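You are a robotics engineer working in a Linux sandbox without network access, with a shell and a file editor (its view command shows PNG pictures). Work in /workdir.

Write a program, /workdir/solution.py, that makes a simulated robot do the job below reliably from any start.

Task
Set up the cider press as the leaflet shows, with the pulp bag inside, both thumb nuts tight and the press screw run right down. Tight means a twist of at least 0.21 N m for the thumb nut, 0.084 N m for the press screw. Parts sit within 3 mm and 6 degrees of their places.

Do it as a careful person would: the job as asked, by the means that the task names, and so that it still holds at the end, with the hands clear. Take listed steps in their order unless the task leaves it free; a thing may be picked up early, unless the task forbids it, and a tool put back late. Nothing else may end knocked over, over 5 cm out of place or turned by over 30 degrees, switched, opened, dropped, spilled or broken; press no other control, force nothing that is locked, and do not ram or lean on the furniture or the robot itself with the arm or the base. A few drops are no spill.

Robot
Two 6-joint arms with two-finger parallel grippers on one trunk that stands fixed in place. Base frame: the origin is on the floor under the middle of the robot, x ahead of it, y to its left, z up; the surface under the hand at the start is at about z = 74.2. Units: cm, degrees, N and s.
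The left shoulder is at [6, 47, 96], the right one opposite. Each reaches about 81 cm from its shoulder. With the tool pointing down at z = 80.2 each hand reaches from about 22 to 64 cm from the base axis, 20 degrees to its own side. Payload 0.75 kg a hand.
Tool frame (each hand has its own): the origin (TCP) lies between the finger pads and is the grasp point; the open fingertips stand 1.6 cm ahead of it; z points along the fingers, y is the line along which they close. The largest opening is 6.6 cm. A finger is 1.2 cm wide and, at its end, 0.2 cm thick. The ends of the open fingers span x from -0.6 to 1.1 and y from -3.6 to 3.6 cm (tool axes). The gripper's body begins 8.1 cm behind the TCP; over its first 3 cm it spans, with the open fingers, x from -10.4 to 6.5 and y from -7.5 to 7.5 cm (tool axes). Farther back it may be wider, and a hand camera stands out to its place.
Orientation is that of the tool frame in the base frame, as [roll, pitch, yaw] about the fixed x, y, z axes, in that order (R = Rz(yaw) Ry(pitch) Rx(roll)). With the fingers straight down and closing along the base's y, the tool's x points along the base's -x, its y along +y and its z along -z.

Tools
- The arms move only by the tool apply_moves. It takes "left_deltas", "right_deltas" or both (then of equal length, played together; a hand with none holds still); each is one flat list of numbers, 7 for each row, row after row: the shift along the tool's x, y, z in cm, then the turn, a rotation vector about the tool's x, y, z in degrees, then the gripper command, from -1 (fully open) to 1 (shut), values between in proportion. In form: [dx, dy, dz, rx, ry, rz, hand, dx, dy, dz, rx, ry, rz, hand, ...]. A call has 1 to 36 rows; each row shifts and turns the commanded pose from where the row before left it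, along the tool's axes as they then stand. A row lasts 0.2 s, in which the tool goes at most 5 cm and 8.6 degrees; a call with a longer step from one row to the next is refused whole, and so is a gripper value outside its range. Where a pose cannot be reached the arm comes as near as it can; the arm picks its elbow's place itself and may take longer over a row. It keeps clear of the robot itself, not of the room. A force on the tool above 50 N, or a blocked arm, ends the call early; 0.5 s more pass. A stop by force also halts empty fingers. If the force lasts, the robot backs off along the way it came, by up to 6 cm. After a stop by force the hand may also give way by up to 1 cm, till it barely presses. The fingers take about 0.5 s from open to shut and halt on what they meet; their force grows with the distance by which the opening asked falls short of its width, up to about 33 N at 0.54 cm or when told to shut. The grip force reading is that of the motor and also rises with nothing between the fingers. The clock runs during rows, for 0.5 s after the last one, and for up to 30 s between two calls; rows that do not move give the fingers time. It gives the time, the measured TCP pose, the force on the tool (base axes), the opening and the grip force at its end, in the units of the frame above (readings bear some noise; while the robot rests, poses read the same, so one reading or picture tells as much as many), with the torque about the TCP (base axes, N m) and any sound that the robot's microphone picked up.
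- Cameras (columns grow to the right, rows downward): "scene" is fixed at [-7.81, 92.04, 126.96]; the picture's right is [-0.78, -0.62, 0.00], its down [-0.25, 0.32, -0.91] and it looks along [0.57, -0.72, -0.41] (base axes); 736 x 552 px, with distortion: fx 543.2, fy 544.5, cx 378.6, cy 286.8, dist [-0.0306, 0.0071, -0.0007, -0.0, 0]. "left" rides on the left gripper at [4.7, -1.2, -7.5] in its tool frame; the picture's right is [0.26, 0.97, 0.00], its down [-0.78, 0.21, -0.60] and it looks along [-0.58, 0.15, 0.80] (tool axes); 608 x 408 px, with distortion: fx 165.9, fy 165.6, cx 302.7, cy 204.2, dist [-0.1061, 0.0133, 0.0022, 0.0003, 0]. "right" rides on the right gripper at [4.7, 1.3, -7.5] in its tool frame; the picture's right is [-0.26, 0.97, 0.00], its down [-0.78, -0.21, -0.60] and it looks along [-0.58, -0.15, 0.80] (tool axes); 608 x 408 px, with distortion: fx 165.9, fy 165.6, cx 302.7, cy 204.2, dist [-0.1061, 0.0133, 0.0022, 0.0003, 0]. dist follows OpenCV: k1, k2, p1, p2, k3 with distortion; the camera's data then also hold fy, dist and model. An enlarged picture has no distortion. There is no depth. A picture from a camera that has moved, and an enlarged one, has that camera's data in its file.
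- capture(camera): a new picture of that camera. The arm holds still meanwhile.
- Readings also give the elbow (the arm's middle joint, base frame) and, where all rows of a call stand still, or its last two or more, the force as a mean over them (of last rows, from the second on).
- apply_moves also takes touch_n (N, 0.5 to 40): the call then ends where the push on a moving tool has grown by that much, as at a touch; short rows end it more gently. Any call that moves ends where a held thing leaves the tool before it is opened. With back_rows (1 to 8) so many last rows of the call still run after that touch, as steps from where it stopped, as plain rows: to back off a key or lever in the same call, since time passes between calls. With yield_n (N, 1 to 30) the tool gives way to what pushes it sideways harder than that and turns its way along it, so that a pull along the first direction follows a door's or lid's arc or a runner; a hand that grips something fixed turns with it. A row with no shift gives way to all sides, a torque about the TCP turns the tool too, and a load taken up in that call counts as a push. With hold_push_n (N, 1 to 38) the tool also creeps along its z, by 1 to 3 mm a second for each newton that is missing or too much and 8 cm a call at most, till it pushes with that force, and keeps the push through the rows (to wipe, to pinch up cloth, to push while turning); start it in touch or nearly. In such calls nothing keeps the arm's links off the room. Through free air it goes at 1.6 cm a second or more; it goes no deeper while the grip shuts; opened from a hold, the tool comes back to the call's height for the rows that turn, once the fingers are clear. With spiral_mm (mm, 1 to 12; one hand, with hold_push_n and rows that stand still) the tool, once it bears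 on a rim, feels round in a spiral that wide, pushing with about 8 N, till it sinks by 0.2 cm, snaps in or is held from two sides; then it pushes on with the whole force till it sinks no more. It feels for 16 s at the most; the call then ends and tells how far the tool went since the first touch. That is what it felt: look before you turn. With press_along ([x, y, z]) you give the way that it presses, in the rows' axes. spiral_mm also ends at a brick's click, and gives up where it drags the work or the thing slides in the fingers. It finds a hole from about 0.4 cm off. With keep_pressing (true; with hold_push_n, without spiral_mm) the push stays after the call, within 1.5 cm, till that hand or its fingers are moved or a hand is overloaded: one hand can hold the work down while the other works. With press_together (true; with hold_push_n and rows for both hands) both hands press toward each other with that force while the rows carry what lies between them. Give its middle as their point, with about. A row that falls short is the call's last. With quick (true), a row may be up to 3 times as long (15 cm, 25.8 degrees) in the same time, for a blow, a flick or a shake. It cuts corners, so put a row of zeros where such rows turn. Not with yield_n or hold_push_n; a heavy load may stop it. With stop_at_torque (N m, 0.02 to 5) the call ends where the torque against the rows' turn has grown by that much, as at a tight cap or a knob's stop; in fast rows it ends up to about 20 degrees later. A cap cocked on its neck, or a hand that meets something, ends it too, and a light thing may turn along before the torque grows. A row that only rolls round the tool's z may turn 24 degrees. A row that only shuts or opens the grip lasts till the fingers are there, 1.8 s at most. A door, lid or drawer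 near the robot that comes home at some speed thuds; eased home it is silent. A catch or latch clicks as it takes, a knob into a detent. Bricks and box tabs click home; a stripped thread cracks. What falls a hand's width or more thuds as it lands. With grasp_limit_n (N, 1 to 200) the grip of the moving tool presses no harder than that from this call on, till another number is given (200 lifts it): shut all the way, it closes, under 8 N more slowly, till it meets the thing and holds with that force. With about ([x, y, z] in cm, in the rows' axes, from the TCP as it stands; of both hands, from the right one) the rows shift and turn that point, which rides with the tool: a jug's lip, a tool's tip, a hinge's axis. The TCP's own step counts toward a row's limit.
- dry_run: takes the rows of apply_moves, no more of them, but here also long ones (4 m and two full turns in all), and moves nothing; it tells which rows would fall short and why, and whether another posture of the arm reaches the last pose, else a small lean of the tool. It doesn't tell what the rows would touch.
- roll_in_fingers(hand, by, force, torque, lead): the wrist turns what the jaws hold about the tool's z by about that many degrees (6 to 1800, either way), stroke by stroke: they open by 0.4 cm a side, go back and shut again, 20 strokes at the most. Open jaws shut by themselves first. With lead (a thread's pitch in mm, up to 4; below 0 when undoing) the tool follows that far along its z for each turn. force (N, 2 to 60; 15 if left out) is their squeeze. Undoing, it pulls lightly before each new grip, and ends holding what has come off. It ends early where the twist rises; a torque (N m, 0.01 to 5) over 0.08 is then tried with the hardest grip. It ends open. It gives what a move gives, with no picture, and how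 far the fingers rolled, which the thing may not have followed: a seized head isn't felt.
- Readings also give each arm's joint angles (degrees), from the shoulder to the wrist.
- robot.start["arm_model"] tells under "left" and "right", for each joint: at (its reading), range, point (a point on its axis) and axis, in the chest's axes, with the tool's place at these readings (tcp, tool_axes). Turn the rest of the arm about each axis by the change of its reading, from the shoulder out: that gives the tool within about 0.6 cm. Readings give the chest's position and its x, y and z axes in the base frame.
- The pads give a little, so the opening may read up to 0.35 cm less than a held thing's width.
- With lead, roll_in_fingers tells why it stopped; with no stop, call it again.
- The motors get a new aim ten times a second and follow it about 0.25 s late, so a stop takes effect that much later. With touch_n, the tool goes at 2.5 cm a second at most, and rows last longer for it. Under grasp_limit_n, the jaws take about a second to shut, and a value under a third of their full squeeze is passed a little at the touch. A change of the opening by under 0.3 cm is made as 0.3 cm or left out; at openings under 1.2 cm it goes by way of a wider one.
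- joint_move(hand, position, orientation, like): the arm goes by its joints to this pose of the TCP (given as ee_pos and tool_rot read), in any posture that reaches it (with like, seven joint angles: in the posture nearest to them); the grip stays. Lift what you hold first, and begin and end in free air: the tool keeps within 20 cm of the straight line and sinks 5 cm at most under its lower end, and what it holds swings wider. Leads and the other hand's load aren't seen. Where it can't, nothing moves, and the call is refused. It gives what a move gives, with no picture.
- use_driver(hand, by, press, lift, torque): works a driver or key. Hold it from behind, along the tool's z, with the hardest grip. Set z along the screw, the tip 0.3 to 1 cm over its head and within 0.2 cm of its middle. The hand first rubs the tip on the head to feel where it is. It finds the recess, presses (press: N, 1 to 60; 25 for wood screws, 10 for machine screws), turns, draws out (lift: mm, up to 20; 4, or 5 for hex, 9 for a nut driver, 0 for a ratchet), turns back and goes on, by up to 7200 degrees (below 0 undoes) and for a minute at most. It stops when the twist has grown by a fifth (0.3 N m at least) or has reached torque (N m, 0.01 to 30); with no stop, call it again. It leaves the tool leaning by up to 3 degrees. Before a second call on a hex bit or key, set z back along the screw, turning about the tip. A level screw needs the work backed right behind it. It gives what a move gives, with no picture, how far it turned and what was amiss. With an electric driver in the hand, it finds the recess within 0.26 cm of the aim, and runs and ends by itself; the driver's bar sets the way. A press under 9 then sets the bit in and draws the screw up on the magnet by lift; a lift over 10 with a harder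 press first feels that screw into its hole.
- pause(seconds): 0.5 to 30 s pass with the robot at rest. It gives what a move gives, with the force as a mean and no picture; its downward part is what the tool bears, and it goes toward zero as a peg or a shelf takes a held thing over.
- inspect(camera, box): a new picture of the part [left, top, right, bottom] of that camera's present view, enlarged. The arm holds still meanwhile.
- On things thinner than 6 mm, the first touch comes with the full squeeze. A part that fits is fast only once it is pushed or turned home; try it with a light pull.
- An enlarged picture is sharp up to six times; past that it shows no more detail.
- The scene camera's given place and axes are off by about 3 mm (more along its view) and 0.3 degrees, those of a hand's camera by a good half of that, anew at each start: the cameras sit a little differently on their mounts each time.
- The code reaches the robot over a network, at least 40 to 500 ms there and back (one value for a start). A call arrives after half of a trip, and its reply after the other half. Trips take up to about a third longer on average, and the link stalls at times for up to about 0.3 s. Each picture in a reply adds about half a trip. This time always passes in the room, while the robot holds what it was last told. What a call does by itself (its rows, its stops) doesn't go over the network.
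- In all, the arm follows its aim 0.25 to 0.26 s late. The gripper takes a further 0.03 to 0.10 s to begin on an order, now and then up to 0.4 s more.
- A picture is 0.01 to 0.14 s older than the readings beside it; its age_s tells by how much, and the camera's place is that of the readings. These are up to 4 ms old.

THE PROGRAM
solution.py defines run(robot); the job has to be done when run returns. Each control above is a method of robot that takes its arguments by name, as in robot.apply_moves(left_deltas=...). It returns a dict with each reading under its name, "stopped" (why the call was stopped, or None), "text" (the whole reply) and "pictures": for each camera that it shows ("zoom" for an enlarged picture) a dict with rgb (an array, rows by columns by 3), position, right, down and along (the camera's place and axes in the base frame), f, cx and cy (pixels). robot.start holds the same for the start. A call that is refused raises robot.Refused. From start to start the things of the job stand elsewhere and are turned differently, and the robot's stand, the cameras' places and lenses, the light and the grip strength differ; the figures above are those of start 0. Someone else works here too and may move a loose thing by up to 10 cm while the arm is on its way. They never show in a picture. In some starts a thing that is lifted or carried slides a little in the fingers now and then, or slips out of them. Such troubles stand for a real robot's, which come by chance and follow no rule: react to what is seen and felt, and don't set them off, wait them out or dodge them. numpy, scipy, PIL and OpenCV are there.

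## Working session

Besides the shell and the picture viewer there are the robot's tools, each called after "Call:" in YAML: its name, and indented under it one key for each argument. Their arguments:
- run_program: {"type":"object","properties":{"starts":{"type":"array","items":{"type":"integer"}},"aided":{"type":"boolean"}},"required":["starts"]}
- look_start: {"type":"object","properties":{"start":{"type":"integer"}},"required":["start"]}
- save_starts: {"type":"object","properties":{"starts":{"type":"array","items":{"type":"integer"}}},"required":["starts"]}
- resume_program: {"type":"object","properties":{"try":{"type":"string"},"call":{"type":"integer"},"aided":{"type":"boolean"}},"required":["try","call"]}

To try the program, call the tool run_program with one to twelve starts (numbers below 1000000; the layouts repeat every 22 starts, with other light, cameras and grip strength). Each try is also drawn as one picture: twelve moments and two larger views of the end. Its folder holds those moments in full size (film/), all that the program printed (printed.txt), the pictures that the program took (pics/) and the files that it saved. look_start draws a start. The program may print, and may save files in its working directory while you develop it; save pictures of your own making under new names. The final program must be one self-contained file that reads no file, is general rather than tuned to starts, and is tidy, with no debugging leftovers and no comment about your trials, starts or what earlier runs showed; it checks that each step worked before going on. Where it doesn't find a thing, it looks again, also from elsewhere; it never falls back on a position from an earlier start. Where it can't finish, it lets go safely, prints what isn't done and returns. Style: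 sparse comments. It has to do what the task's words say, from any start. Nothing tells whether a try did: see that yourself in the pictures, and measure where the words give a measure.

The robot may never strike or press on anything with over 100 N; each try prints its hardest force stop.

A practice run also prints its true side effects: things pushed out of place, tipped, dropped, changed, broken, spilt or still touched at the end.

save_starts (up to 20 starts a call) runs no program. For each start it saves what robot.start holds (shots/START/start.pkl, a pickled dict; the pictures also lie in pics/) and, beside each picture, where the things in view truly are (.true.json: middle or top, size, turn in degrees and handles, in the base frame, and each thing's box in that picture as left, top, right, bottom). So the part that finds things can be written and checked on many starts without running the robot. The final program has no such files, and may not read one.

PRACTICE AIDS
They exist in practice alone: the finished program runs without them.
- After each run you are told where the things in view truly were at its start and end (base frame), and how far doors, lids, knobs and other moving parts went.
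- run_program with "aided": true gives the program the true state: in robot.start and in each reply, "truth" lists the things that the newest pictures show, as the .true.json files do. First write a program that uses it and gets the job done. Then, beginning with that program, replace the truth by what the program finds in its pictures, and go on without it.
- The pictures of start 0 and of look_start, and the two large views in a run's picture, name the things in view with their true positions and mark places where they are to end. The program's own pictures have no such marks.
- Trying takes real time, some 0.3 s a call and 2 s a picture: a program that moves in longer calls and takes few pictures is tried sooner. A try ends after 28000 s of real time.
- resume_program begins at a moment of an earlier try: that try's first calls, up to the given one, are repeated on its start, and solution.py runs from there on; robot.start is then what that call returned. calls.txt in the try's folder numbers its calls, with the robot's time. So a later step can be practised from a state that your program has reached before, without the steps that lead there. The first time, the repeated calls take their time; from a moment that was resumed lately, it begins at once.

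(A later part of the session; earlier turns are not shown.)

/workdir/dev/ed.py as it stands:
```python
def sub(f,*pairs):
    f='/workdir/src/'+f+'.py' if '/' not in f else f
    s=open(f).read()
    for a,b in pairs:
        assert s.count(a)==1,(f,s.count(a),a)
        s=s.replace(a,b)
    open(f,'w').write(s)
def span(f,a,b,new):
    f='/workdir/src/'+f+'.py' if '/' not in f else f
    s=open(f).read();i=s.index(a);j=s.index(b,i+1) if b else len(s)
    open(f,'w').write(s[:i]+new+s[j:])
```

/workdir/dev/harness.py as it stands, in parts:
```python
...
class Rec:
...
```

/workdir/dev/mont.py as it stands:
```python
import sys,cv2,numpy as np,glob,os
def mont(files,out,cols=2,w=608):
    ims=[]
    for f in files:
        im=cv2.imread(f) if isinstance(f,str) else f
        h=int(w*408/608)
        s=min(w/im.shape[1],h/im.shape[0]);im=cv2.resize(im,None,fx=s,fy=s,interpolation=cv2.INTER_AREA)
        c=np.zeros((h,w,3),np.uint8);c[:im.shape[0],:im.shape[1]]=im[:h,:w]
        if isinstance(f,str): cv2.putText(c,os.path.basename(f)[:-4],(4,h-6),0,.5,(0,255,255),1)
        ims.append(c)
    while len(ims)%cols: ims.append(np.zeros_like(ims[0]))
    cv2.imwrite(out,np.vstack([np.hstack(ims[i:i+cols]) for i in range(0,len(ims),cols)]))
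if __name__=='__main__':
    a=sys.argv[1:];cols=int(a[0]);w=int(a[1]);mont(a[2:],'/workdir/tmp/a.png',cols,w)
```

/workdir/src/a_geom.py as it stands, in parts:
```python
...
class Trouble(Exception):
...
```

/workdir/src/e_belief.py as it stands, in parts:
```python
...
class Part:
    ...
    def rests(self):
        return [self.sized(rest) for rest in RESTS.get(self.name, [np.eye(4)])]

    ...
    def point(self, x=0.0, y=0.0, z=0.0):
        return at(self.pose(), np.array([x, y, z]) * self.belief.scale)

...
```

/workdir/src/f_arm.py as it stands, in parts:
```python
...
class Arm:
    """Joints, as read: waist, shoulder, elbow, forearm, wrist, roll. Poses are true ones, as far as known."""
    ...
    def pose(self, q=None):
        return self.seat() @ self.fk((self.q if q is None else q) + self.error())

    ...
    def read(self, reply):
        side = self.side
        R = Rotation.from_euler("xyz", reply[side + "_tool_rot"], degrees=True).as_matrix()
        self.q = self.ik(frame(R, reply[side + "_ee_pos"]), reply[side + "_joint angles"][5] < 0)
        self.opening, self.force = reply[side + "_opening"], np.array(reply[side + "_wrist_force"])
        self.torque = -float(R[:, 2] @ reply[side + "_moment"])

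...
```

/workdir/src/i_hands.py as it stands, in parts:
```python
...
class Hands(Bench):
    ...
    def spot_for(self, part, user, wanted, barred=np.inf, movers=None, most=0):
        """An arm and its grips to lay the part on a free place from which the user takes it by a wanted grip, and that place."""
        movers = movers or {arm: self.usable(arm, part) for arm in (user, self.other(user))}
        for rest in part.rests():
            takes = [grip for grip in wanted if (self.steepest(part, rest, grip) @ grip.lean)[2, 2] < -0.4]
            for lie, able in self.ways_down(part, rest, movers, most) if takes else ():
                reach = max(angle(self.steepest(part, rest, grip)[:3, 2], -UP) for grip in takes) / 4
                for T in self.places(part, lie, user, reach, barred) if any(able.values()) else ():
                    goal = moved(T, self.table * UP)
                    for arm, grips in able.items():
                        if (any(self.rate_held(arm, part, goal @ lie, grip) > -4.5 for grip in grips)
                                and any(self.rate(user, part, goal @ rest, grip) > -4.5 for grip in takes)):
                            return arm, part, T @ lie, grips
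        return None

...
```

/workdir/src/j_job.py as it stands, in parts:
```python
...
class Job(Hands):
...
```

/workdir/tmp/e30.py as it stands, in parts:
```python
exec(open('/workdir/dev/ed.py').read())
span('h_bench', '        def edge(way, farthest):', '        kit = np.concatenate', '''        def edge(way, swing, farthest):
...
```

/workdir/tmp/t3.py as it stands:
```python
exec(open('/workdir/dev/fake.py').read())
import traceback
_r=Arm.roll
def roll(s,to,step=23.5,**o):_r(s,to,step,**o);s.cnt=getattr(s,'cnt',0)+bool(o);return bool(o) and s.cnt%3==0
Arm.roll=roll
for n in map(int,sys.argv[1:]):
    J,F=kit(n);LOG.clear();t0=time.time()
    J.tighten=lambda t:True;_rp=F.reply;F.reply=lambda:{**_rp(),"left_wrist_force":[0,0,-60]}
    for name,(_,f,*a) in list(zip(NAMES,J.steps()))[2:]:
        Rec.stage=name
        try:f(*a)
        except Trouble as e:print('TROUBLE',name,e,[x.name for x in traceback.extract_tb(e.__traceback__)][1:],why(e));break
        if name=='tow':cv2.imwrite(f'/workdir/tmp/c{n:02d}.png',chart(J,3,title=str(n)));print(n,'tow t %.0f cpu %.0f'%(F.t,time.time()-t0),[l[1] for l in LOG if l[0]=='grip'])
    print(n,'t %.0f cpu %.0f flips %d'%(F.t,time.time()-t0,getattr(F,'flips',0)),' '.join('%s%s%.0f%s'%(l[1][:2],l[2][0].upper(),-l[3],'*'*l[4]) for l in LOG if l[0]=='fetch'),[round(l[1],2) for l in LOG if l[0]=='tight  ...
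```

```bash
cd /workdir; cat src/f_arm.py; cat dev/dbg.py | head -60
```

```text
# ---------------------------------------------------------------- arms

class Arm:
    """Joints, as read: waist, shoulder, elbow, forearm, wrist, roll. Poses are true ones, as far as known."""

    OFFSETS = [1.0, 0.7, 0.8, 2.5, 2.5, 5.0]
    FLEX = [0.04, 0.08, 0.08, 0.12, 0.16, 0.2]
    MOUNT = [0.17] * 3 + [0.2] * 3
    FOOT = [0.35] * 3 + [0.4, 0.4, 0]
    PLAY = np.array([0.2, 0.75, 0.45, 0.15, 0.25, 0.18])
    SAG = np.array([0, -0.45, 0.05, 0, 0, 0])
    GIVE = np.array([0.6, 0.12, 0.24, 0.6, 0.47, 0])

    def __init__(self, robot, belief, side):
        self.robot, self.belief, self.side = robot, belief, side
        model = robot.start["arm_model"][side]
        self.limits = np.delete(model["range"], 2, 0) + np.outer([2, 0, 2, 2, 2, 2], [1, -1])
        shoulder, elbow, wrist = (np.array(model["point"][k]) for k in (1, 3, 5))
        self.shoulder = shoulder + robot.start["chest position"]
        self.links = norm(elbow - shoulder), norm(wrist - elbow), norm(model["tcp"] - wrist)
        self.bend = model["at"][3] - angle(elbow - shoulder, wrist - elbow)
        self.offsets, self.flex, self.mount, self.foot = map(belief.grow, (self.OFFSETS, self.FLEX, self.MOUNT, self.FOOT))
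        self.play = self.PLAY
        self.read(robot.start)
        self.command, self.way, self.grip, self.held = self.q + self.SAG, np.zeros(6), -1.0, 0.0
        self.wide = View(robot.start["pictures"][side])
        self.lens = inv(self.fk(self.q)) @ self.wide.T
        self.senses = np.sign((np.delete(model["axis"], 2, 0) * self.chain(self.q)[2]).sum(1))
        belief.arms.append(self)

    def chain(self, q):
        upper = rz(q[0]) @ turn([0, q[1] + self.bend, 0])
        fore = upper @ turn([0, q[2] - self.bend, 0]) @ rz(q[3])
        R = fore @ turn([0, q[4], 0]) @ rz(q[5])
        elbow = self.shoulder + self.links[0] * upper[:, 2]
        wrist = elbow + self.links[1] * fore[:, 2]
        return (frame(R, wrist + self.links[2] * R[:, 2]), np.array([self.shoulder] * 2 + [elbow] + [wrist] * 3),
                np.array([UP, upper[:, 1], upper[:, 1], fore[:, 2], fore[:, 1], R[:, 2]]))

    def fk(self, q):
        return self.chain(q)[0]

    def ik(self, T, flipped):
        a, b, c = self.links
        w = T[:3, 3] - c * T[:3, 2] - self.shoulder
        fold = np.arccos(np.clip((w @ w - a * a - b * b) / (2 * a * b), -1, 1))
        lean = angle(w, UP) - np.arctan2(b * np.sin(fold), a + b * np.cos(fold)) / RAD
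        R = (rz(heading(w)) @ turn([0, lean + fold / RAD, 0])).T @ T[:3, :3]
        sign = -1 if flipped else 1
        return np.array([heading(w), lean - self.bend, fold / RAD + self.bend,
                         heading(sign * R[:, 2]), sign * angle(R[:, 2], UP), heading(sign * R[2] * [-1, 1, 0])])

    def error(self):
        return self.belief.x[self.offsets] + self.belief.x[self.flex]

    def seat(self):
        return nudge(shift(*self.shoulder), self.belief.x[self.foot]) @ shift(*-self.shoulder)

    def joints_for(self, T, like=None):
        """Joint angles in the posture of like, as far as the joints go, or else in the posture that leaves more room."""
        def solution(flipped):
            return wrap(self.ik(inv(self.seat()) @ T, flipped) - self.error())

        if like is not None:
            return np.clip(like + wrap(solution(like[4] < 0) - like), *(self.limits + [0.5, -0.5]).T)
        return max(map(solution, (False, True)), key=lambda q: min(self.room(q) - 10 * (q[4] < 0), 20) + 6 * (q[4] * self.q[4] > 0))

    def room(self, q, wrist=12):
        """Degrees to spare before a joint's end, the straight elbow or the straight wrist."""
        return min((q - self.limits[:, 0]).min(), (self.limits[:, 1] - q).min(), q[2] - self.bend - 16, abs(q[4]) - wrist)

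    def pose(self, q=None):
        return self.seat() @ self.fk((self.q if q is None else q) + self.error())

    def twist(self):
        _, points, hinges = self.chain(self.q + self.error())
        J = np.zeros((6, len(self.belief.x)))
        J[:, self.offsets] = J[:, self.flex] = np.c_[np.cross(points, hinges) * RAD, hinges].T
        J[:, self.foot] = twists(np.eye(3), self.shoulder)
        return J

    def camera(self):
        return self.pose() @ nudge(self.lens, self.belief.x[self.mount])

    def camera_twist(self):
        J = self.twist()
        J[:, self.mount] = twists(self.pose()[:3, :3], self.camera()[:3, 3])
        return J

    def read(self, reply):
        side = self.side
        R = Rotation.from_euler("xyz", reply[side + "_tool_rot"], degrees=True).as_matrix()
        self.q = self.ik(frame(R, reply[side + "_ee_pos"]), reply[side + "_joint angles"][5] < 0)
        self.opening, self.force = reply[side + "_opening"], np.array(reply[side + "_wrist_force"])
        self.torque = -float(R[:, 2] @ reply[side + "_moment"])

    def call(self, control, **arguments):
        before = self.q
        reply = getattr(self.robot, control)(**arguments)
        for arm in self.belief.arms:
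            arm.read(reply)
        self.belief.fade(self.flex, 0.99 * np.exp(-norm(self.q - before) / 60), self.FLEX)
        if reply["stopped"] or "out of reach" in reply["text"]:
            reply["stopped"] = reply["stopped"] or "out of reach"
            self.lose_command()
        for arm in self.belief.arms:
            for part in arm.load():
                if arm.grip > 0.99 and arm.opening < 0.6 * arm.held:
                    part.put(None, shift(z=-self.belief.table) @ part.pose(), np.zeros(6))
                    part.known = False
                    raise Dropped(f"the {part.name} slipped from the {arm.side} hand")
        return reply

    def picture(self, points=None, margin=0.0):
        """A picture, enlarged around the points if there are any."""
        if points is None:
            shot = self.robot.capture(camera=self.side)["pictures"][self.side]
        else:
            self.wide.T = self.camera()
            uv, size = self.wide.project(points), self.wide.size
            low, high = np.clip(uv.min(0) - margin, 0, size), np.clip(uv.max(0) + margin, 0, size)
            half = size / 2 * np.clip(((high - low) / size).max(), 0.17, 1)
            middle = np.clip((low + high) / 2, half, size - half)
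            box = [int(v) for v in np.r_[middle - half, middle + half]]
            shot = self.robot.inspect(camera=self.side, box=box)["pictures"]["zoom"]
        view = View(shot)
        self.q = self.ik(view.T @ inv(self.lens), self.q[4] < 0)
        view.T = self.camera()
        return view

    def rows(self, command):
        A, B = self.fk(self.command), self.fk(command)
        step = inv(A) @ B
        n = int(max(norm(step[:3, 3]) / 4.8, norm(turn_of(step[:3, :3])) / 8.3)) + 1
        if n > 1:
            return [v for c in np.linspace(self.command, command, n + 1)[1:] for v in self.rows(c)]
        self.command = command
        return [float(v) for v in (*step[:3, 3], *turn_of(step[:3, :3]), self.grip)]

    def follow(self, path, free=True, **options):
        """Runs through joint angles, each command leading by the joint's friction."""
        for k in range(1, len(path)):
            if path[k][4] * path[0][4] < 0:
                return self.follow(path[:k]) or self.flip(path[k]) or self.follow(path[k:])
        rows, held, first = [], self.q.copy(), self.way.copy()
        for q in path:
            moves = np.abs(q - held) > np.where((q - held) * self.way > 0, 0, 0.06)
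            way = np.where(moves, np.sign(q - held), self.way)
            turns = way != self.way
            if (self.play * turns).max() > 0.3 and norm(q - held) < 2:
                rows += self.rows(np.where(turns, held + self.SAG + 0.8 * way * self.play, self.command))
            self.way, held = way, np.where(moves, q, held)
            rows += self.rows(np.where(moves, q + self.SAG + way * self.play, self.command))
        start, reply = self.q, None
        for k in range(0, len(rows), 7 * 36):
            reply = self.call("apply_moves", **{self.side + "_deltas": rows[k:k + 7 * 36]}, **options)
            if reply["stopped"]:
                return reply["stopped"]
        if free:
            travel = np.abs(self.q - start)
            over = np.clip((self.q - held) * self.way, -0.3, 0.3) * (first * self.way < 0) * (travel < 8)
            self.play = np.clip(self.play - 0.05 * over, 0.6 * self.PLAY, 1.7 * self.PLAY)
            lead = np.clip(self.command - self.q - self.SAG, -self.play, self.play)
            lead = np.where((self.q - start) * self.way > 0.3, self.way * self.play, lead)
            self.command = self.command + np.minimum(0.6 + travel / 20, 1) * (self.q + self.SAG + lead - self.command)
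        return None

    def flip(self, q):
        """Bends the wrist the other way; rows cannot lead it through its straight position."""
        T, self.command = self.fk(q + self.SAG), q + self.SAG
        return self.call("joint_move", hand=self.side, position=T[:3, 3].tolist(), like=np.insert(q * self.senses, 2, 0).tolist(),
                         orientation=Rotation.from_matrix(T[:3, :3]).as_euler("xyz", degrees=True).tolist())["stopped"]

    def lose_command(self):
        self.command, self.way = self.q + self.SAG, np.zeros(6)

    def eased(self, length):
        """Shares of a way that takes this many rows at full speed, with a soft start and end."""
        length *= 1 + 1.5 * any(part.heavy for part in self.load())
        n = int(np.ceil(length + min(2.5 * np.sqrt(length), 2.5)))
        speed = np.minimum(np.minimum(np.arange(1, n + 1) / 2, np.arange(n, 0, -1) / 3.5), 1)
        return np.cumsum(speed) / speed.sum()

    def line(self, T, speed=3.0, start=None):
        start = self.q if start is None else start
        A = self.pose(start)
        d = gap(A, T)
        return [self.joints_for(nudge(A, t * d), start) for t in self.eased(max(norm(d[:3]), norm(d[3:]) / 2, 1e-3) / speed)]

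    def arc(self, q, start=None):
        start = self.q if start is None else start
        if start[4] * q[4] < 0:
            a, b = (start + np.clip((abs(start[4]) + side) / abs(q[4] - start[4]), 0, 1) * (q - start) for side in (-9, 9))
            return self.arc(a, start) + [b] + self.arc(q, b)
        poses = [self.fk(start + t * (q - start)) for t in np.linspace(0, 1, 6)]
        steps = np.array([gap(A, B) for A, B in zip(poses, poses[1:])])
        length = 5 * max(np.linalg.norm(steps[:, :3], axis=1).max() / 4, np.linalg.norm(steps[:, 3:], axis=1).max() / 7.5)
        return [start + t * (q - start) for t in self.eased(max(length, 1e-3))]

    def glide(self, T, speed=3.0, **options):
        path = self.line(T, speed)
        if np.abs(np.diff([self.q] + path, axis=0)).max() > 60:
            raise Trouble(f"the {self.side} wrist cannot follow")
        return self.follow(path, **options)

    def pulling(self, T, force):
        """The joint angles to ask for so that the hand stands at T while it exerts this force."""
        q = self.joints_for(T)
        tool, points, hinges = self.chain(q)
        return q + self.GIVE * (np.cross(tool[:3, 3] - points, force) * hinges).sum(1) / 100

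    def off(self, T):
        d = gap(self.pose(), T)
        return norm(d[:3]) + 0.1 * norm(d[3:])

    def fingers(self, opening, squeeze=200):
        self.grip = float(np.clip(1 - opening / 3.3, -1, 1))
        self.call("apply_moves", **{self.side + "_deltas": [0] * 6 + [self.grip]}, grasp_limit_n=squeeze)

    def roll(self, to, step=23.5, **options):
        """Turns the last joint alone; tells whether it was stopped."""
        by = to - self.command[5]
        n = int(abs(by) / step) + 1
        self.command, self.way[5] = np.r_[self.command[:5], to], np.sign(by)
        rows = [0, 0, 0, 0, 0, float(by / n), self.grip] * n
        return bool(self.call("apply_moves", **{self.side + "_deltas": rows}, **options)["stopped"])

    def spare(self, T):
        return self.room(self.joints_for(T))

    def strain(self, T):
        """A cost for holding a heavy load with the wrist far out."""
        return 0.4 * max(norm(flat(at(T, [0, 0, -self.links[2]]) - self.shoulder)) - 34, 0)

    def stretch(self, point):
        """Centimetres to spare with the hand straight down at this point."""
        return 0.962 * sum(self.links[:2]) - norm(point + self.links[2] * UP - self.shoulder)

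    def within(self, T):
        """The pose, drawn toward the shoulder as far as it takes to reach it."""
        inward = unit(flat(self.shoulder - T[:3, 3]))
        for _ in range(25):
            if self.joints_for(T)[2] - self.bend > 20:
                break
            T = moved(T, inward)
        return T

    def aimed(self, point, tilt, swerve=0.0, roll=0.0):
        """The hand's axes for pointing down at a point, tilted away from the shoulder."""
        return rz(heading(point - self.shoulder) + swerve) @ turn([0, 180 - tilt, 0]) @ rz(swerve + roll)

    def lookout(self, point, distance, tilt=0.0, swerve=0.0, roll=0.0):
        """A pose within reach from which the camera sees the point along the fingers."""
        for more in range(0, 50, 5):
            R = self.aimed(point, tilt + more, swerve, roll)
            T = frame(R, point - distance * R[:, 2] - R @ self.lens[:3, 3])
            if self.spare(T) > 5:
                break
        return self.within(T)

    def load(self):
        return [part for part in self.belief.known if part.parent is self]

    def jaws(self):
        return finger_solids(self.opening + 0.14 * (self.grip > 0.99))

    def shape(self, opening=None):
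        """Points of the hand and, unless an opening is given, of what it holds; in its own frame."""
        spread = [0, (self.opening if opening is None else opening) / 2, 0]
        return np.concatenate([FINGER_CLOUD + spread, (FINGER_CLOUD + spread) * [1, -1, 1], BODY_CLOUD]
                              + [part.body(part.local()) for part in self.load() if opening is None])

    def forearm(self, T):
        """Points of the forearm, with the wrist's motor on its side, for the hand at T."""
        _, points, hinges = self.chain(self.joints_for(T) + self.error())
        return points[3] + FOREARM_CLOUD @ [np.cross(hinges[4], hinges[3]), hinges[4], hinges[3]]

    def distance(self, P):
        T, points, hinges = self.chain(self.q + self.error())
        P = at(inv(self.seat()), P)
        along = np.clip((P - points[2]) @ hinges[3], 0, self.links[1])
        forearm = np.linalg.norm(P - points[2] - along[:, None] * hinges[3], axis=1).min() - 4
        local = at(inv(T), P)
        return min(forearm, *(solid.distance(local).min() for solid in self.jaws() + BODY))
import sys,json,pickle,glob,os,time
sys.path.insert(0,'/workdir/dev')
from mont import mont
import numpy as np, cv2
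np.set_printoptions(precision=2,suppress=True,linewidth=200)
def source(upto='zz'):
    return ''.join(open(f).read() for f in sorted(glob.glob('/workdir/src/*.py')) if os.path.basename(f)[0]<=upto)
def loadpic(path):
    p=json.load(open(path+'.json'));p['rgb']=cv2.imread(path+'.png')[:,:,::-1].copy();return p
def overlay(view,traces,k=2,gamma=.75,good=None):
    im=cv2.resize(view.rgb[:,:,::-1],None,fx=k,fy=k,interpolation=cv2.INTER_CUBIC)
    im=(255*(im/255.)**gamma).astype(np.uint8)
    for tr in traces:
        if not len(tr):continue
        fine=.7+.025*view.f[0]/tr.far.mean()
        tr.search(int(2.5*fine)+2);d,w=tr.misses(tr.uv,fine)
        for uv,n,ww in zip(tr.uv,tr.normal,w):
            t=np.array([-n[1],n[0]]);a,b=((uv+s*t+.5)*k-.5 for s in(-.6,.6))
            cv2.line(im,tuple(np.round(a*16).astype(int)),tuple(np.round(b*16).astype(int)),(255,0,255) if ww>.2 else (255,200,0),1,cv2.LINE_AA,4)
    return im
```

```bash
cd /workdir; export OMP_NUM_THREADS=1 OPENBLAS_NUM_THREADS=1; grep -n "FOREARM" -A3 src/d_parts.py; cat >> dev/fake.py <<'E'
def _fa(s,part,hints=()):
    print('find_again',Rec.stage,part.name,part.point(),part.pose()[2,:3]);raise Trouble('find again')
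Job.find_again=_fa
if os.environ.get('NOFORE'):Arm.forearm=lambda s,T:np.zeros((0,3))
E
(python3 tmp/t3.py 4 49 6 51  > tmp/o1.txt 2>&1 &  NOFORE=1 python3 tmp/t3.py 4 38 > tmp/o2.txt 2>&1;python3 tmp/t3.py 74 75 >> tmp/o2.txt 2>&1; wait); cut -c1-230 tmp/o1.txt tmp/o2.txt
```

```text
135:FOREARM_CLOUD = cloud([block(2, 5.1, -10, -3, UNKNOWN, T=shift(y=2.3)), block(1.8, 2.8, -22, 1.5, UNKNOWN)], 2.0)
4 tow t 183 cpu 7 ['nut', 'nut', 'beam', 'plate']
4 t 1423 cpu 35 flips 2 stR0 stR0 stR0 stR0 stR0 stR0 stR1 stR0 stR1 stR0 hoL1 baL0 plL0 beL2 nuL1 nuL1 scR2 []
49 tow t 137 cpu 7 ['nut', 'nut', 'plate']
49 t 1366 cpu 34 flips 2 stR2 stR1 stR0 stR0 stR0 stR0 stR0 stR0 stR0 stR0 hoL1 baL0 plL1 beL2 nuL2 nuL1 scR1 []
6 tow t 101 cpu 4 ['nut', 'nut']
6 t 1303 cpu 29 flips 4 stR0 stR0 stR0 stR0 stR0 stR1 stR0 stR1 stR0 stR1 hoL1 baL0 plL1 beL2 nuL2 nuL1 scR1 []
51 tow t 137 cpu 5 ['nut', 'nut', 'beam']
51 t 1339 cpu 28 flips 2 stR0 stR0 stR0 stR0 stR0 stR1 stR0 stR1 stR1 stR1 hoL1 baL0 plL0 beL1 nuL1 nuL1 scR2 []
4 tow t 183 cpu 6 ['nut', 'nut', 'beam', 'plate']
4 t 1423 cpu 32 flips 2 stR0 stR0 stR0 stR0 stR0 stR0 stR1 stR0 stR1 stR0 hoL1 baL0 plL0 beL2 nuL1 nuL1 scR2 []
38 tow t 152 cpu 7 ['nut', 'nut', 'nut', 'nut']
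s1 lower best -0.4; start [ 35.   2. 102.] stave 3.9/3.9 room 33 [-55.  27.  60.  -5.  79.  23.]; end [44. 16. 93.] stave 0.6/0.6 room 24 [-37.  39.  58.  -5.  96. 149.]; mid [44. 16. 99.] stave 0.6/0.6 room 17 minroom 9
s4 lower best -0.8; start [31. -9. 90.] rack 2.1/2.1 room 19 [-64.  48.  46.  -4.  71.  17.]; end [50. 22. 93.] stave 0.6/0.6 room 43 [-24.  27.  80. -12.  66.  59.]; mid [50. 22. 93.] stave 0.6/0.6 room 43 minroom 9
38 t 1256 cpu 29 flips 2 stR0 stR0 stR0 stR0 stL0 stR1 stL0 stL0 stL0 stL0 hoL1 baL0 plL0 beL2 nuL2 nuL1 scR2 [np.float64(-0.39), np.float64(-0.75)]
74 tow t 137 cpu 6 ['nut', 'nut', 'plate']
74 t 1397 cpu 37 flips 2 stR1 stR1 stR1 stR1 stR1 stR1 stR1 stR1 stR1 stR1 hoL1 baL0 plL0 beL2 nuL1 nuL1 scR8* scR2 []
75 tow t 131 cpu 5 ['nut', 'nut', 'plate']
75 t 1373 cpu 29 flips 2 stR0 stR0 stR0 stR0 stR0 stR1 stR0 stR1 stR0 stR1 hoL1 baL0 plL0 beL2 nuL1 nuL1 scR109* scR2 []
```

```bash
cd /workdir; export OMP_NUM_THREADS=1 OPENBLAS_NUM_THREADS=1; 
(python3 tmp/t3.py 69  > tmp/o1.txt 2>&1 &  NOFORE=1 python3 tmp/t3.py 69 > tmp/o2.txt 2>&1; wait); cut -c1-330 tmp/o1.txt tmp/o2.txt; dev/lg.sh 026_start69 'STAGE beam' 'close_in' 150 | head -20; cat dev/lg.sh; grep -n "fetch beam" runs/026_start69/log.txt
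```

```text
69 tow t 176 cpu 6 ['nut', 'nut', 'beam', 'plate']
s9 lower best -0.3; start [ 35.   3. 105.] base 2.2/2.2 room 32 [-54.  24.  59.  -6.  82.  27.]; end [31.  7. 93.] stave 0.6/0.6 room 47 [-63.  18.  91.  13.  59. -49.]; mid [31.  7. 97.] stave 0.6/0.6 room 53 minroom 32
find_again plate plate [51.29 23.23 76.66] [0.35 0.29 0.89]
TROUBLE plate find again ['mount', 'fetch', 'shift_part', 'set_down', '_fa'] 
69 t 924 cpu 25 flips 2 stR0 stR0 stR0 stR0 stR0 stR0 stR0 stR0 stR0 stR0 hoL1 baL0 plL32* [np.float64(-0.34)]
69 tow t 176 cpu 6 ['nut', 'nut', 'beam', 'plate']
s9 lower best -0.3; start [ 35.   3. 105.] base 2.2/2.2 room 32 [-54.  24.  59.  -6.  82.  27.]; end [31.  7. 93.] stave 0.6/0.6 room 47 [-63.  18.  91.  13.  59. -49.]; mid [31.  7. 97.] stave 0.6/0.6 room 53 minroom 32
find_again plate plate [51.29 23.23 76.66] [0.35 0.29 0.89]
TROUBLE plate find again ['mount', 'fetch', 'shift_part', 'set_down', '_fa'] 
69 t 924 cpu 24 flips 2 stR0 stR0 stR0 stR0 stR0 stR0 stR0 stR0 stR0 stR0 hoL1 baL0 plL32* [np.float64(-0.34)]
#707 t1261 STAGE beam True cpu 113
#707 t1261 fetch nut left -1.009 False
#708 t1269 mv l 30 [39.17 38.94 81.95] err [0.11 -0.1 0.05] F [-0. 0. 1.] 
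#709 t1269 ob 347 l f834 nut 0.97 [0. -0.05 0.04 0.1 -0.03 -0.03] TE[-0.66 -0.42 -0.01] tilt 0/0
#710 t1271 mv l 4 [39.04 38.58 79.78] err [-0.01 -0.41 0.06] F [-0. 1. 0.] 
#711 t1272 mv l 3 [39. 38.71 79.15] err [-0.04 -0.28 0.03] F [1. 0. 1.] 
#712 t1273 mv l 2 [39.03 38.97 79.07] err [-0.01 -0.01 -0.04] F [-0. -0. 2.] 
#713 t1273 ob 348 l f776 nut 0.99 [-0.01 0.03 -0. 0.02 -0. -0.01] TE[-0.67 -0.39 -0.02] tilt 0/0
#714 t1275 mv l 4 [38.88 39.02 77.46] err [-0.16 0.01 -0.06] F [0. -0. 1.] 
#715 t1277 mv l 3 [39.08 39. 76.92] err [0.04 -0.01 0.01] F [-1. 1. 1.] 
#716 t1278 grip nut 2.88 2.962
#717 t1281 mv l 6 [39.18 39.19 80.42] err [-0.08 0.18 0.02] F [0. -1. -3.] 
#717 t1281 goal nut -2.078
#718 t1287 mv l 26 [28.73 -0.57 97.42] err [0.11 -0.03 -0.54] F [-2. 5. -2.] 
#719 t1287 ob 349 l f728 nut 0.99 [0.02 0.09 -0.06 -0.82 0.07 -0.12] TE[-0.56 -0.3 -0.01] tilt 1/0 base 0.95 [0.03 -0.16 -0.06 -0.03 -0.01 -0.3] TE[-0
#720 t1289 mv l 2 [28.56 -0.64 97.47] err [0.01 0.1 -0.23] F [-1. 2. -1.] 
#721 t1290 mv l 2 [28.5 -0.84 96.78] err [-0.05 -0.09 -0.31] F [2. -5. -0.] 
#722 t1290 ob 350 l f775 nut 0.99 [-0.01 0.01 -0.01 -0.02 0.14 -0.21] TE[-0.55 -0.41 -0.09] tilt 1/0 base 0.93 [-0.01 -0.01 0.06 -0.01 0.11 -0.01] TE[
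#723 t1292 mv l 2 [28.48 -0.73 97.18] err [-0.11 0.05 0.13] F [-1. 2. -1.] 
#724 t1294 mv l 3 [28.55 -0.85 96.69] err [-0.04 -0.07 0.24] F [0. -1. 0.] 
#!/bin/bash
# lg.sh run from-pattern [grep -v pattern] [width]
sed -n "/$2/,\$p" /workdir/runs/$1/log.txt | grep '^#' | sed 's/dq .* F/F/; s/array//g; s/  */ /g; s/\[ /[/g; s/ \]/]/g; s/\([0-9]\.[0-9][0-9][0-9]\)[0-9]*/\1/g; s/; the commanded pose is now the measured one//; s/Traceback.*//' | grep -v "${3:-^$}" | cut -c1-${4:-230}
1092:#680 t1215 fetch beam left -1.3978798767695457 False
```

```bash
cd /workdir; python3 dev/mont.py 4 390 tmp/c66.png tmp/c67.png tmp/c68.png tmp/c69.png tmp/c04.png tmp/c49.png tmp/c06.png tmp/c51.png tmp/c74.png tmp/c75.png tmp/c76.png tmp/c77.png tmp/c12.png tmp/c13.png tmp/c36.png tmp/c15.png tmp/c38.png tmp/c39.png tmp/c41.png
```

```text
(no output)
```

View /workdir/tmp/a.png

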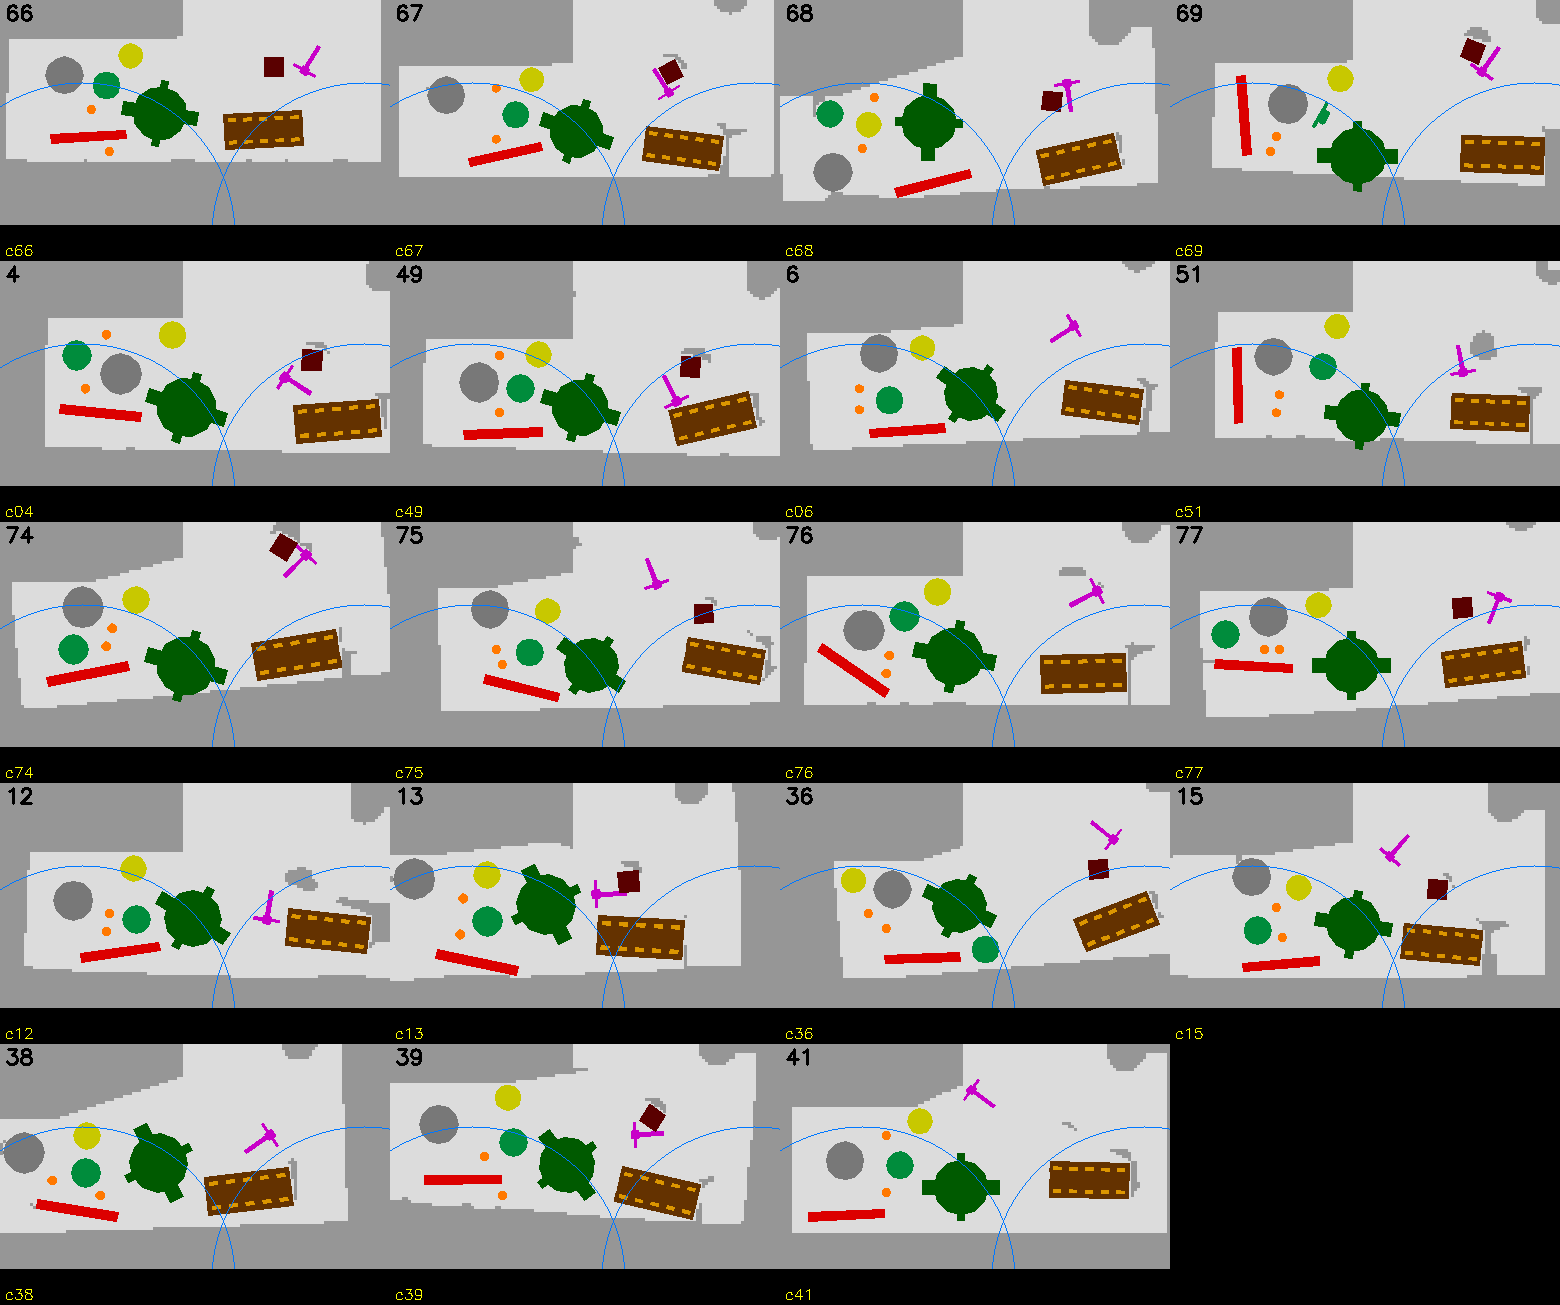

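```bash
cd /workdir; export OMP_NUM_THREADS=1 OPENBLAS_NUM_THREADS=1; cat > tmp/e31.py <<'E'
exec(open('/workdir/dev/ed.py').read())
sub('i_hands',('''        for rest in part.rests():
            takes''','''        for rest in part.rests()[:None if most else 1]:
            takes'''))
E
python3 tmp/e31.py; python3 tmp/t3.py 69 | cut -c1-230; cat src/d_parts.py; cat src/e_belief.py | sed -n '/^class Part/,$p' | head -120
```

```text
69 tow t 202 cpu 10 ['nut', 'nut', 'beam', 'plate', 'bag']
s9 lower best -0.3; start [ 35.   3. 104.] base 3.7/3.7 room 32 [-54.  25.  59.  -6.  82.  27.]; end [33.  7. 93.] stave 0.6/0.6 room 42 [-55.  18.  92.  -1.  54.   8.]; mid [33.  7. 95.] stave 0.6/0.6 room 45 minroom 32
69 t 1411 cpu 34 flips 2 stR0 stR0 stR0 stR0 stR0 stR0 stR0 stR0 stR0 stR0 hoL1 baL0 plL0 beL1 nuL1 nuL2 scR4 [np.float64(-0.32)]


# ---------------------------------------------------------------- the kit, for a beam 26 cm long

POST, POST_TOP, STUD_TOP, RING, RING_TOP, POCKET_FLOOR = 11.11, 16.0, 18.72, 5.327, 4.76, 2.62
STAVE_LENGTH, HOOP_HEIGHT, PLATE_HEIGHT, BEAM_HEIGHT, NUT_HEIGHT, SCREW_LENGTH = 11.55, 1.86, 2.77, 1.5, 1.35, 9.6
POCKETS = [frame(rz(108 + 36 * k), RING * bearing(18 + 36 * k)) for k in range(10)]
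SLOTS = [shift(5.4 * (k // 2 - 2), 3.84 * (-1) ** k, 1.0) for k in range(10)]


def base_solids():
    def wall(z0, z1, material, mouths=(), **kw):
        inner = Prism(circle(4.704, 10)[:, :2], z0 - 1, z1 + 1, DARK, traced=False)
        return Prism(circle(6.515, 10)[:, :2], z0, z1, material, holes=[inner, *mouths], **kw)

    throat = RING_TOP - 0.22
    funnel = [(a * (1.293 + e), b * (0.517 + e), throat + e) for a in (-1, 1) for b in (-1, 1) for e in (-0.01, 0.24)]
    top = wall(throat, RING_TOP, SHINY, [Hull(funnel, SHINY, T=T, traced=False) for T in POCKETS])
    top.lines = top.lines[:10] + Prism(circle(4.704, 10)[:, :2], 0, RING_TOP, DARK).lines[:10]
    top.lines += [at(T, line) for T in POCKETS for line in block(1.293, 0.517, 0, throat, HOLE).lines[:4]]
    solids = [top, wall(2, throat, DARK, traced=False),
              Rod(9.293, 3.87, 3.97, DARK, holes=[Rod(9.04, 0, 9, DARK, traced=False)]),
              Rod(9.1, 1.9, 3.87, DARK, holes=[Rod(8.9, 2.3, 9, DARK, traced=False)], traced=False),
              Rod(8.0, 0, 2, DARK, traced=False), block(13.0, 2.257, 0, 1.66, DARK)]
    for side in (-1, 1):
        T = shift(side * POST)
        solids += [Rod(0.677, 2.4, POST_TOP, STEEL, T=T), Rod(0.389, POST_TOP, STUD_TOP, STEEL, T=T),
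                   Rod(1.1, 1.66, 2.4, DARK, T=T, traced=False),
                   block(1.3, 1.2, 2.1, 3.8, UNKNOWN, T=shift(y=side * 10.2), traced=False)]
    return solids


def stave_solids():
    shaft, core = block(1.252, 0.482, 0.22, STAVE_LENGTH - 0.22, WOOD), block(1.13, 0.355, 0, STAVE_LENGTH, WOOD)
    stave = Hull(np.r_[shaft.points, core.points], WOOD, creases=True)
    stave.lines = shaft.lines + core.lines[:8]
    return [stave]


def rack_solids():
    return [block(13.45, 6.0, 0, 1.03, RACK)] + [block(13.45, 1.22, 1.03, 2.6, RACK, T=shift(y=y)) for y in (-3.84, 3.84)]


def hoop_solids():
    flange = HOOP_HEIGHT - 0.23
    eye = [Rod(4.85, -9, 9, STEEL, traced=False), Rod(4.85, flange - 0.001, HOOP_HEIGHT + 0.001, STEEL)]
    return [Rod(6.45, flange, HOOP_HEIGHT, STEEL, holes=eye),
            Rod(6.45, 0, flange, STEEL, holes=[Rod(6.2, -1, 9, HOLE, traced=False)])]


def bag_solids():
    return [Rod(4.24, 0.4, 8.65, CLOTH), Rod(3.97, 8.65, 9.6, CLOTH), Rod(0.92, 10.25, 10.72, RED),
            Rod(0.78, 9.6, 11.6, CLOTH, traced=False), Rod(1.1, 11.6, 11.87, CLOTH)]


def plate_solids():
    return [Rod(4.63, 0, 0.77, DARK, creases=True), Rod(2.2, 0.77, 2.6, DARK, creases=True),
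            Rod(2.03, 2.6, PLATE_HEIGHT, DARK, creases=True)]


def beam_solids():
    holes = [Rod(0.455, -0.001, BEAM_HEIGHT + 0.001, HOLE, T=shift(x)) for x in (-POST, POST)]
    bore = [Rod(0.72, BEAM_HEIGHT, 1.64, HOLE), Rod(0.92, 1.64, 1.841, BRASS, traced=False)]
    return [block(13.0, 1.459, 0, BEAM_HEIGHT, RED, holes=holes, creases=True),
            Rod(1.33, BEAM_HEIGHT, 1.84, BRASS, holes=bore)]


def nut_solids():
    return [Rod(1.355, 1.25, NUT_HEIGHT, BRASS, holes=[Rod(0.414, 1.249, NUT_HEIGHT + 0.001, HOLE)], creases=True),
            Rod(1.42, 0.1, 1.25, BRASS, holes=[Rod(0.414, 0, 2, HOLE, traced=False)])]


def screw_solids():
    return [Rod(1.34, -1.01, 1.01, RED, creases=True), Rod(1.155, -1.2, 1.2, RED, creases=True),
            Rod(0.6, -SCREW_LENGTH, -1.2, STEEL), Rod(0.385, -4.27, 4.27, STEEL, T=frame(turn([0, 90, 0])))]


def holder_solids():
    return [block(3.21, 3.21, 0, 3.73, RACK, holes=[Rod(0.71, 3.6, 3.731, HOLE)])]


def finger_solids(opening):
    return [Hull((FINGER + [0, opening / 2, 0]) * [1, side, 1], UNKNOWN, traced=False) for side in (1, -1)]


def body_solids():
    far = [(-10.4, -9.6), (-11.6, -12.5), (-7.7, -14.5), (-6.35, -11.4), (-2, -12), (-2, -15)]
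    near = [(6.5, -8.5), (5.5, -6.9), (3, -8.5), (3, -11)]
    cameras = [Hull([(x, y, z) for x, z in corners for y in (-2.6, 2.6)], UNKNOWN) for corners in (far, near)]
    return [block(3, 7.5, -11, -7.95, UNKNOWN), block(3, 4, -22, -11, UNKNOWN)] + cameras


def cloud(solids, spacing=1.0):
    """Points spread through the solids, their corners among them."""
    points = []
    for solid in solids:
        P = at(solid.T, solid.points)
        i, j = np.triu_indices(len(P), 1)
        points += [P] + [P[i] + (P[j] - P[i]) * t for t in np.arange(1, 12) / 12]
    P = np.concatenate(points)
    return P[np.unique(np.c_[np.round(P / spacing), P[:, 1] < 0], axis=0, return_index=True)[1]]


def skin(solids, count):
    """Points spread over the surface of the solids, with its normals and materials there."""
    def depths(P):
        return np.array([solid.distance(P) for solid in solids])

    corners = cloud(solids)
    P = np.random.default_rng(0).uniform(corners.min(0) - 0.2, corners.max(0) + 0.2, (80000, 3))
    P = P[np.abs(depths(P).min(0) + 0.03) < 0.03]
    N = np.transpose([depths(P + 1e-4 * e).min(0) - depths(P).min(0) for e in np.eye(3)]) * 1e4
    picks = vq(kmeans2(np.c_[P, 2 * N], np.c_[P, 2 * N][:count], minit="matrix")[0], np.c_[P, 2 * N])[0]
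    return P[picks], N[picks], [solids[k].material for k in depths(P[picks]).argmin(0)]


def lying(x, y=0, spin=0, height=0.0):
    return frame(turn([x, y, 0]) @ rz(spin), height * UP)


# The ways in which a part may rest on the table, the usual one first.
RESTS = {"stave": [lying(90, height=0.48), lying(0, 90, height=1.25), lying(0)],
         "hoop": [lying(0), lying(180, height=HOOP_HEIGHT)],
         "bag": [lying(0), lying(90, height=4.24)],
         "plate": [lying(0), lying(90, height=4.63), lying(180, height=PLATE_HEIGHT)],
         "beam": [lying(0), lying(90, height=1.46), lying(180, height=1.84)],
         "nut": [lying(0), lying(90, height=1.42)],
         "screw": [lying(85, height=1.34)],
         "holder": [lying(0), lying(90, height=3.21)]}
FINGER = np.array([(x, y, z) for xs, ys, z in (((-0.45, 0.9), (0.04, 0.3), 1.65), ((-2.6, 2.9), (0.6, 2.4), -4.6),
                                               ((-2.8, 2.9), (0.7, 2.6), -5.6), ((-2, 2.1), (0.8, 2.8), -8))
                   for x in xs for y in ys])
BODY, OPEN_FINGERS = body_solids(), finger_solids(3)
FINGER_CLOUD, BODY_CLOUD = cloud(finger_solids(0)[:1]), cloud(BODY, 1.5)
FOREARM_CLOUD = cloud([block(2, 5.1, -10, -3, UNKNOWN, T=shift(y=2.3)), block(1.8, 2.8, -22, 1.5, UNKNOWN)], 2.0)
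class Part:
    """A thing whose pose is held against its parent: a hand, another part or, for None, the table."""

    def __init__(self, belief, name, solids, level=0.0, period=0, two_ended=False, heavy=False):
        self.belief, self.name, self.solids = belief, name, solids
        self.level, self.period, self.two_ended, self.heavy = level, period, two_ended, heavy
        self.points = cloud(solids)
        self.slot = belief.grow(np.zeros(6))
        self.parent, self.start, self.known = None, np.eye(4), False
        belief.parts.append(self)

    def put(self, parent, T, sigma):
        self.parent, self.start, self.known = parent, T, True
        self.belief.fade(self.slot, 0, np.zeros(6))
        self.doubt(sigma)

    def doubt(self, sigma):
        """Widens the pose's spread; in a hand, the part turns about the fingers."""
        A = twists(np.eye(3), -self.start[:3, 3] * (self.parent in self.belief.arms))
        self.belief.P[self.slot, self.slot] += A @ np.diag(np.square(sigma)) @ A.T

    def rests(self):
        return [self.sized(rest) for rest in RESTS.get(self.name, [np.eye(4)])]

    def resting(self, T):
        return any(np.allclose(T[2], rest[2], atol=0.01) for rest in self.rests())

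    def likes(self, step=0):
        """Turns that leave the part looking the same, or turns about its axis by this step."""
        ends = [np.eye(4)] + [self.sized(lying(180, height=self.level))] * self.two_ended
        return [end @ frame(rz(a)) for end in ends for a in range(0, 360, step or self.period or 20)]

    def relabel(self, like):
        self.start = self.local() @ like
        self.belief.x[self.slot] = 0

    def local(self):
        return nudge(self.start, self.belief.x[self.slot])

    def ground(self):
        return shift(z=self.belief.table) if self.parent is None else self.parent.pose()

    def pose(self):
        return self.ground() @ self.local()

    def twist(self):
        if self.parent is None:
            J = np.zeros((6, len(self.belief.x)))
            J[2, 0] = 1
        else:
            J = self.parent.twist()
        J[:, self.slot] = twists(self.ground()[:3, :3], self.pose()[:3, 3])
        return J

    def sized(self, T):
        return frame(T[:3, :3], T[:3, 3] * self.belief.scale)

    def point(self, x=0.0, y=0.0, z=0.0):
        return at(self.pose(), np.array([x, y, z]) * self.belief.scale)

    def body(self, T=None):
        return at(self.pose() if T is None else T, self.points * self.belief.scale)

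    def distance(self, P, T=None):
        local = at(inv(self.pose() if T is None else T), P) / self.belief.scale
        box = np.maximum(local - self.points.max(0), self.points.min(0) - local).max(1)
        near = local[box < 5]
        return self.belief.scale * (min(solid.distance(near).min() for solid in self.solids) if len(near) else box.min())
```

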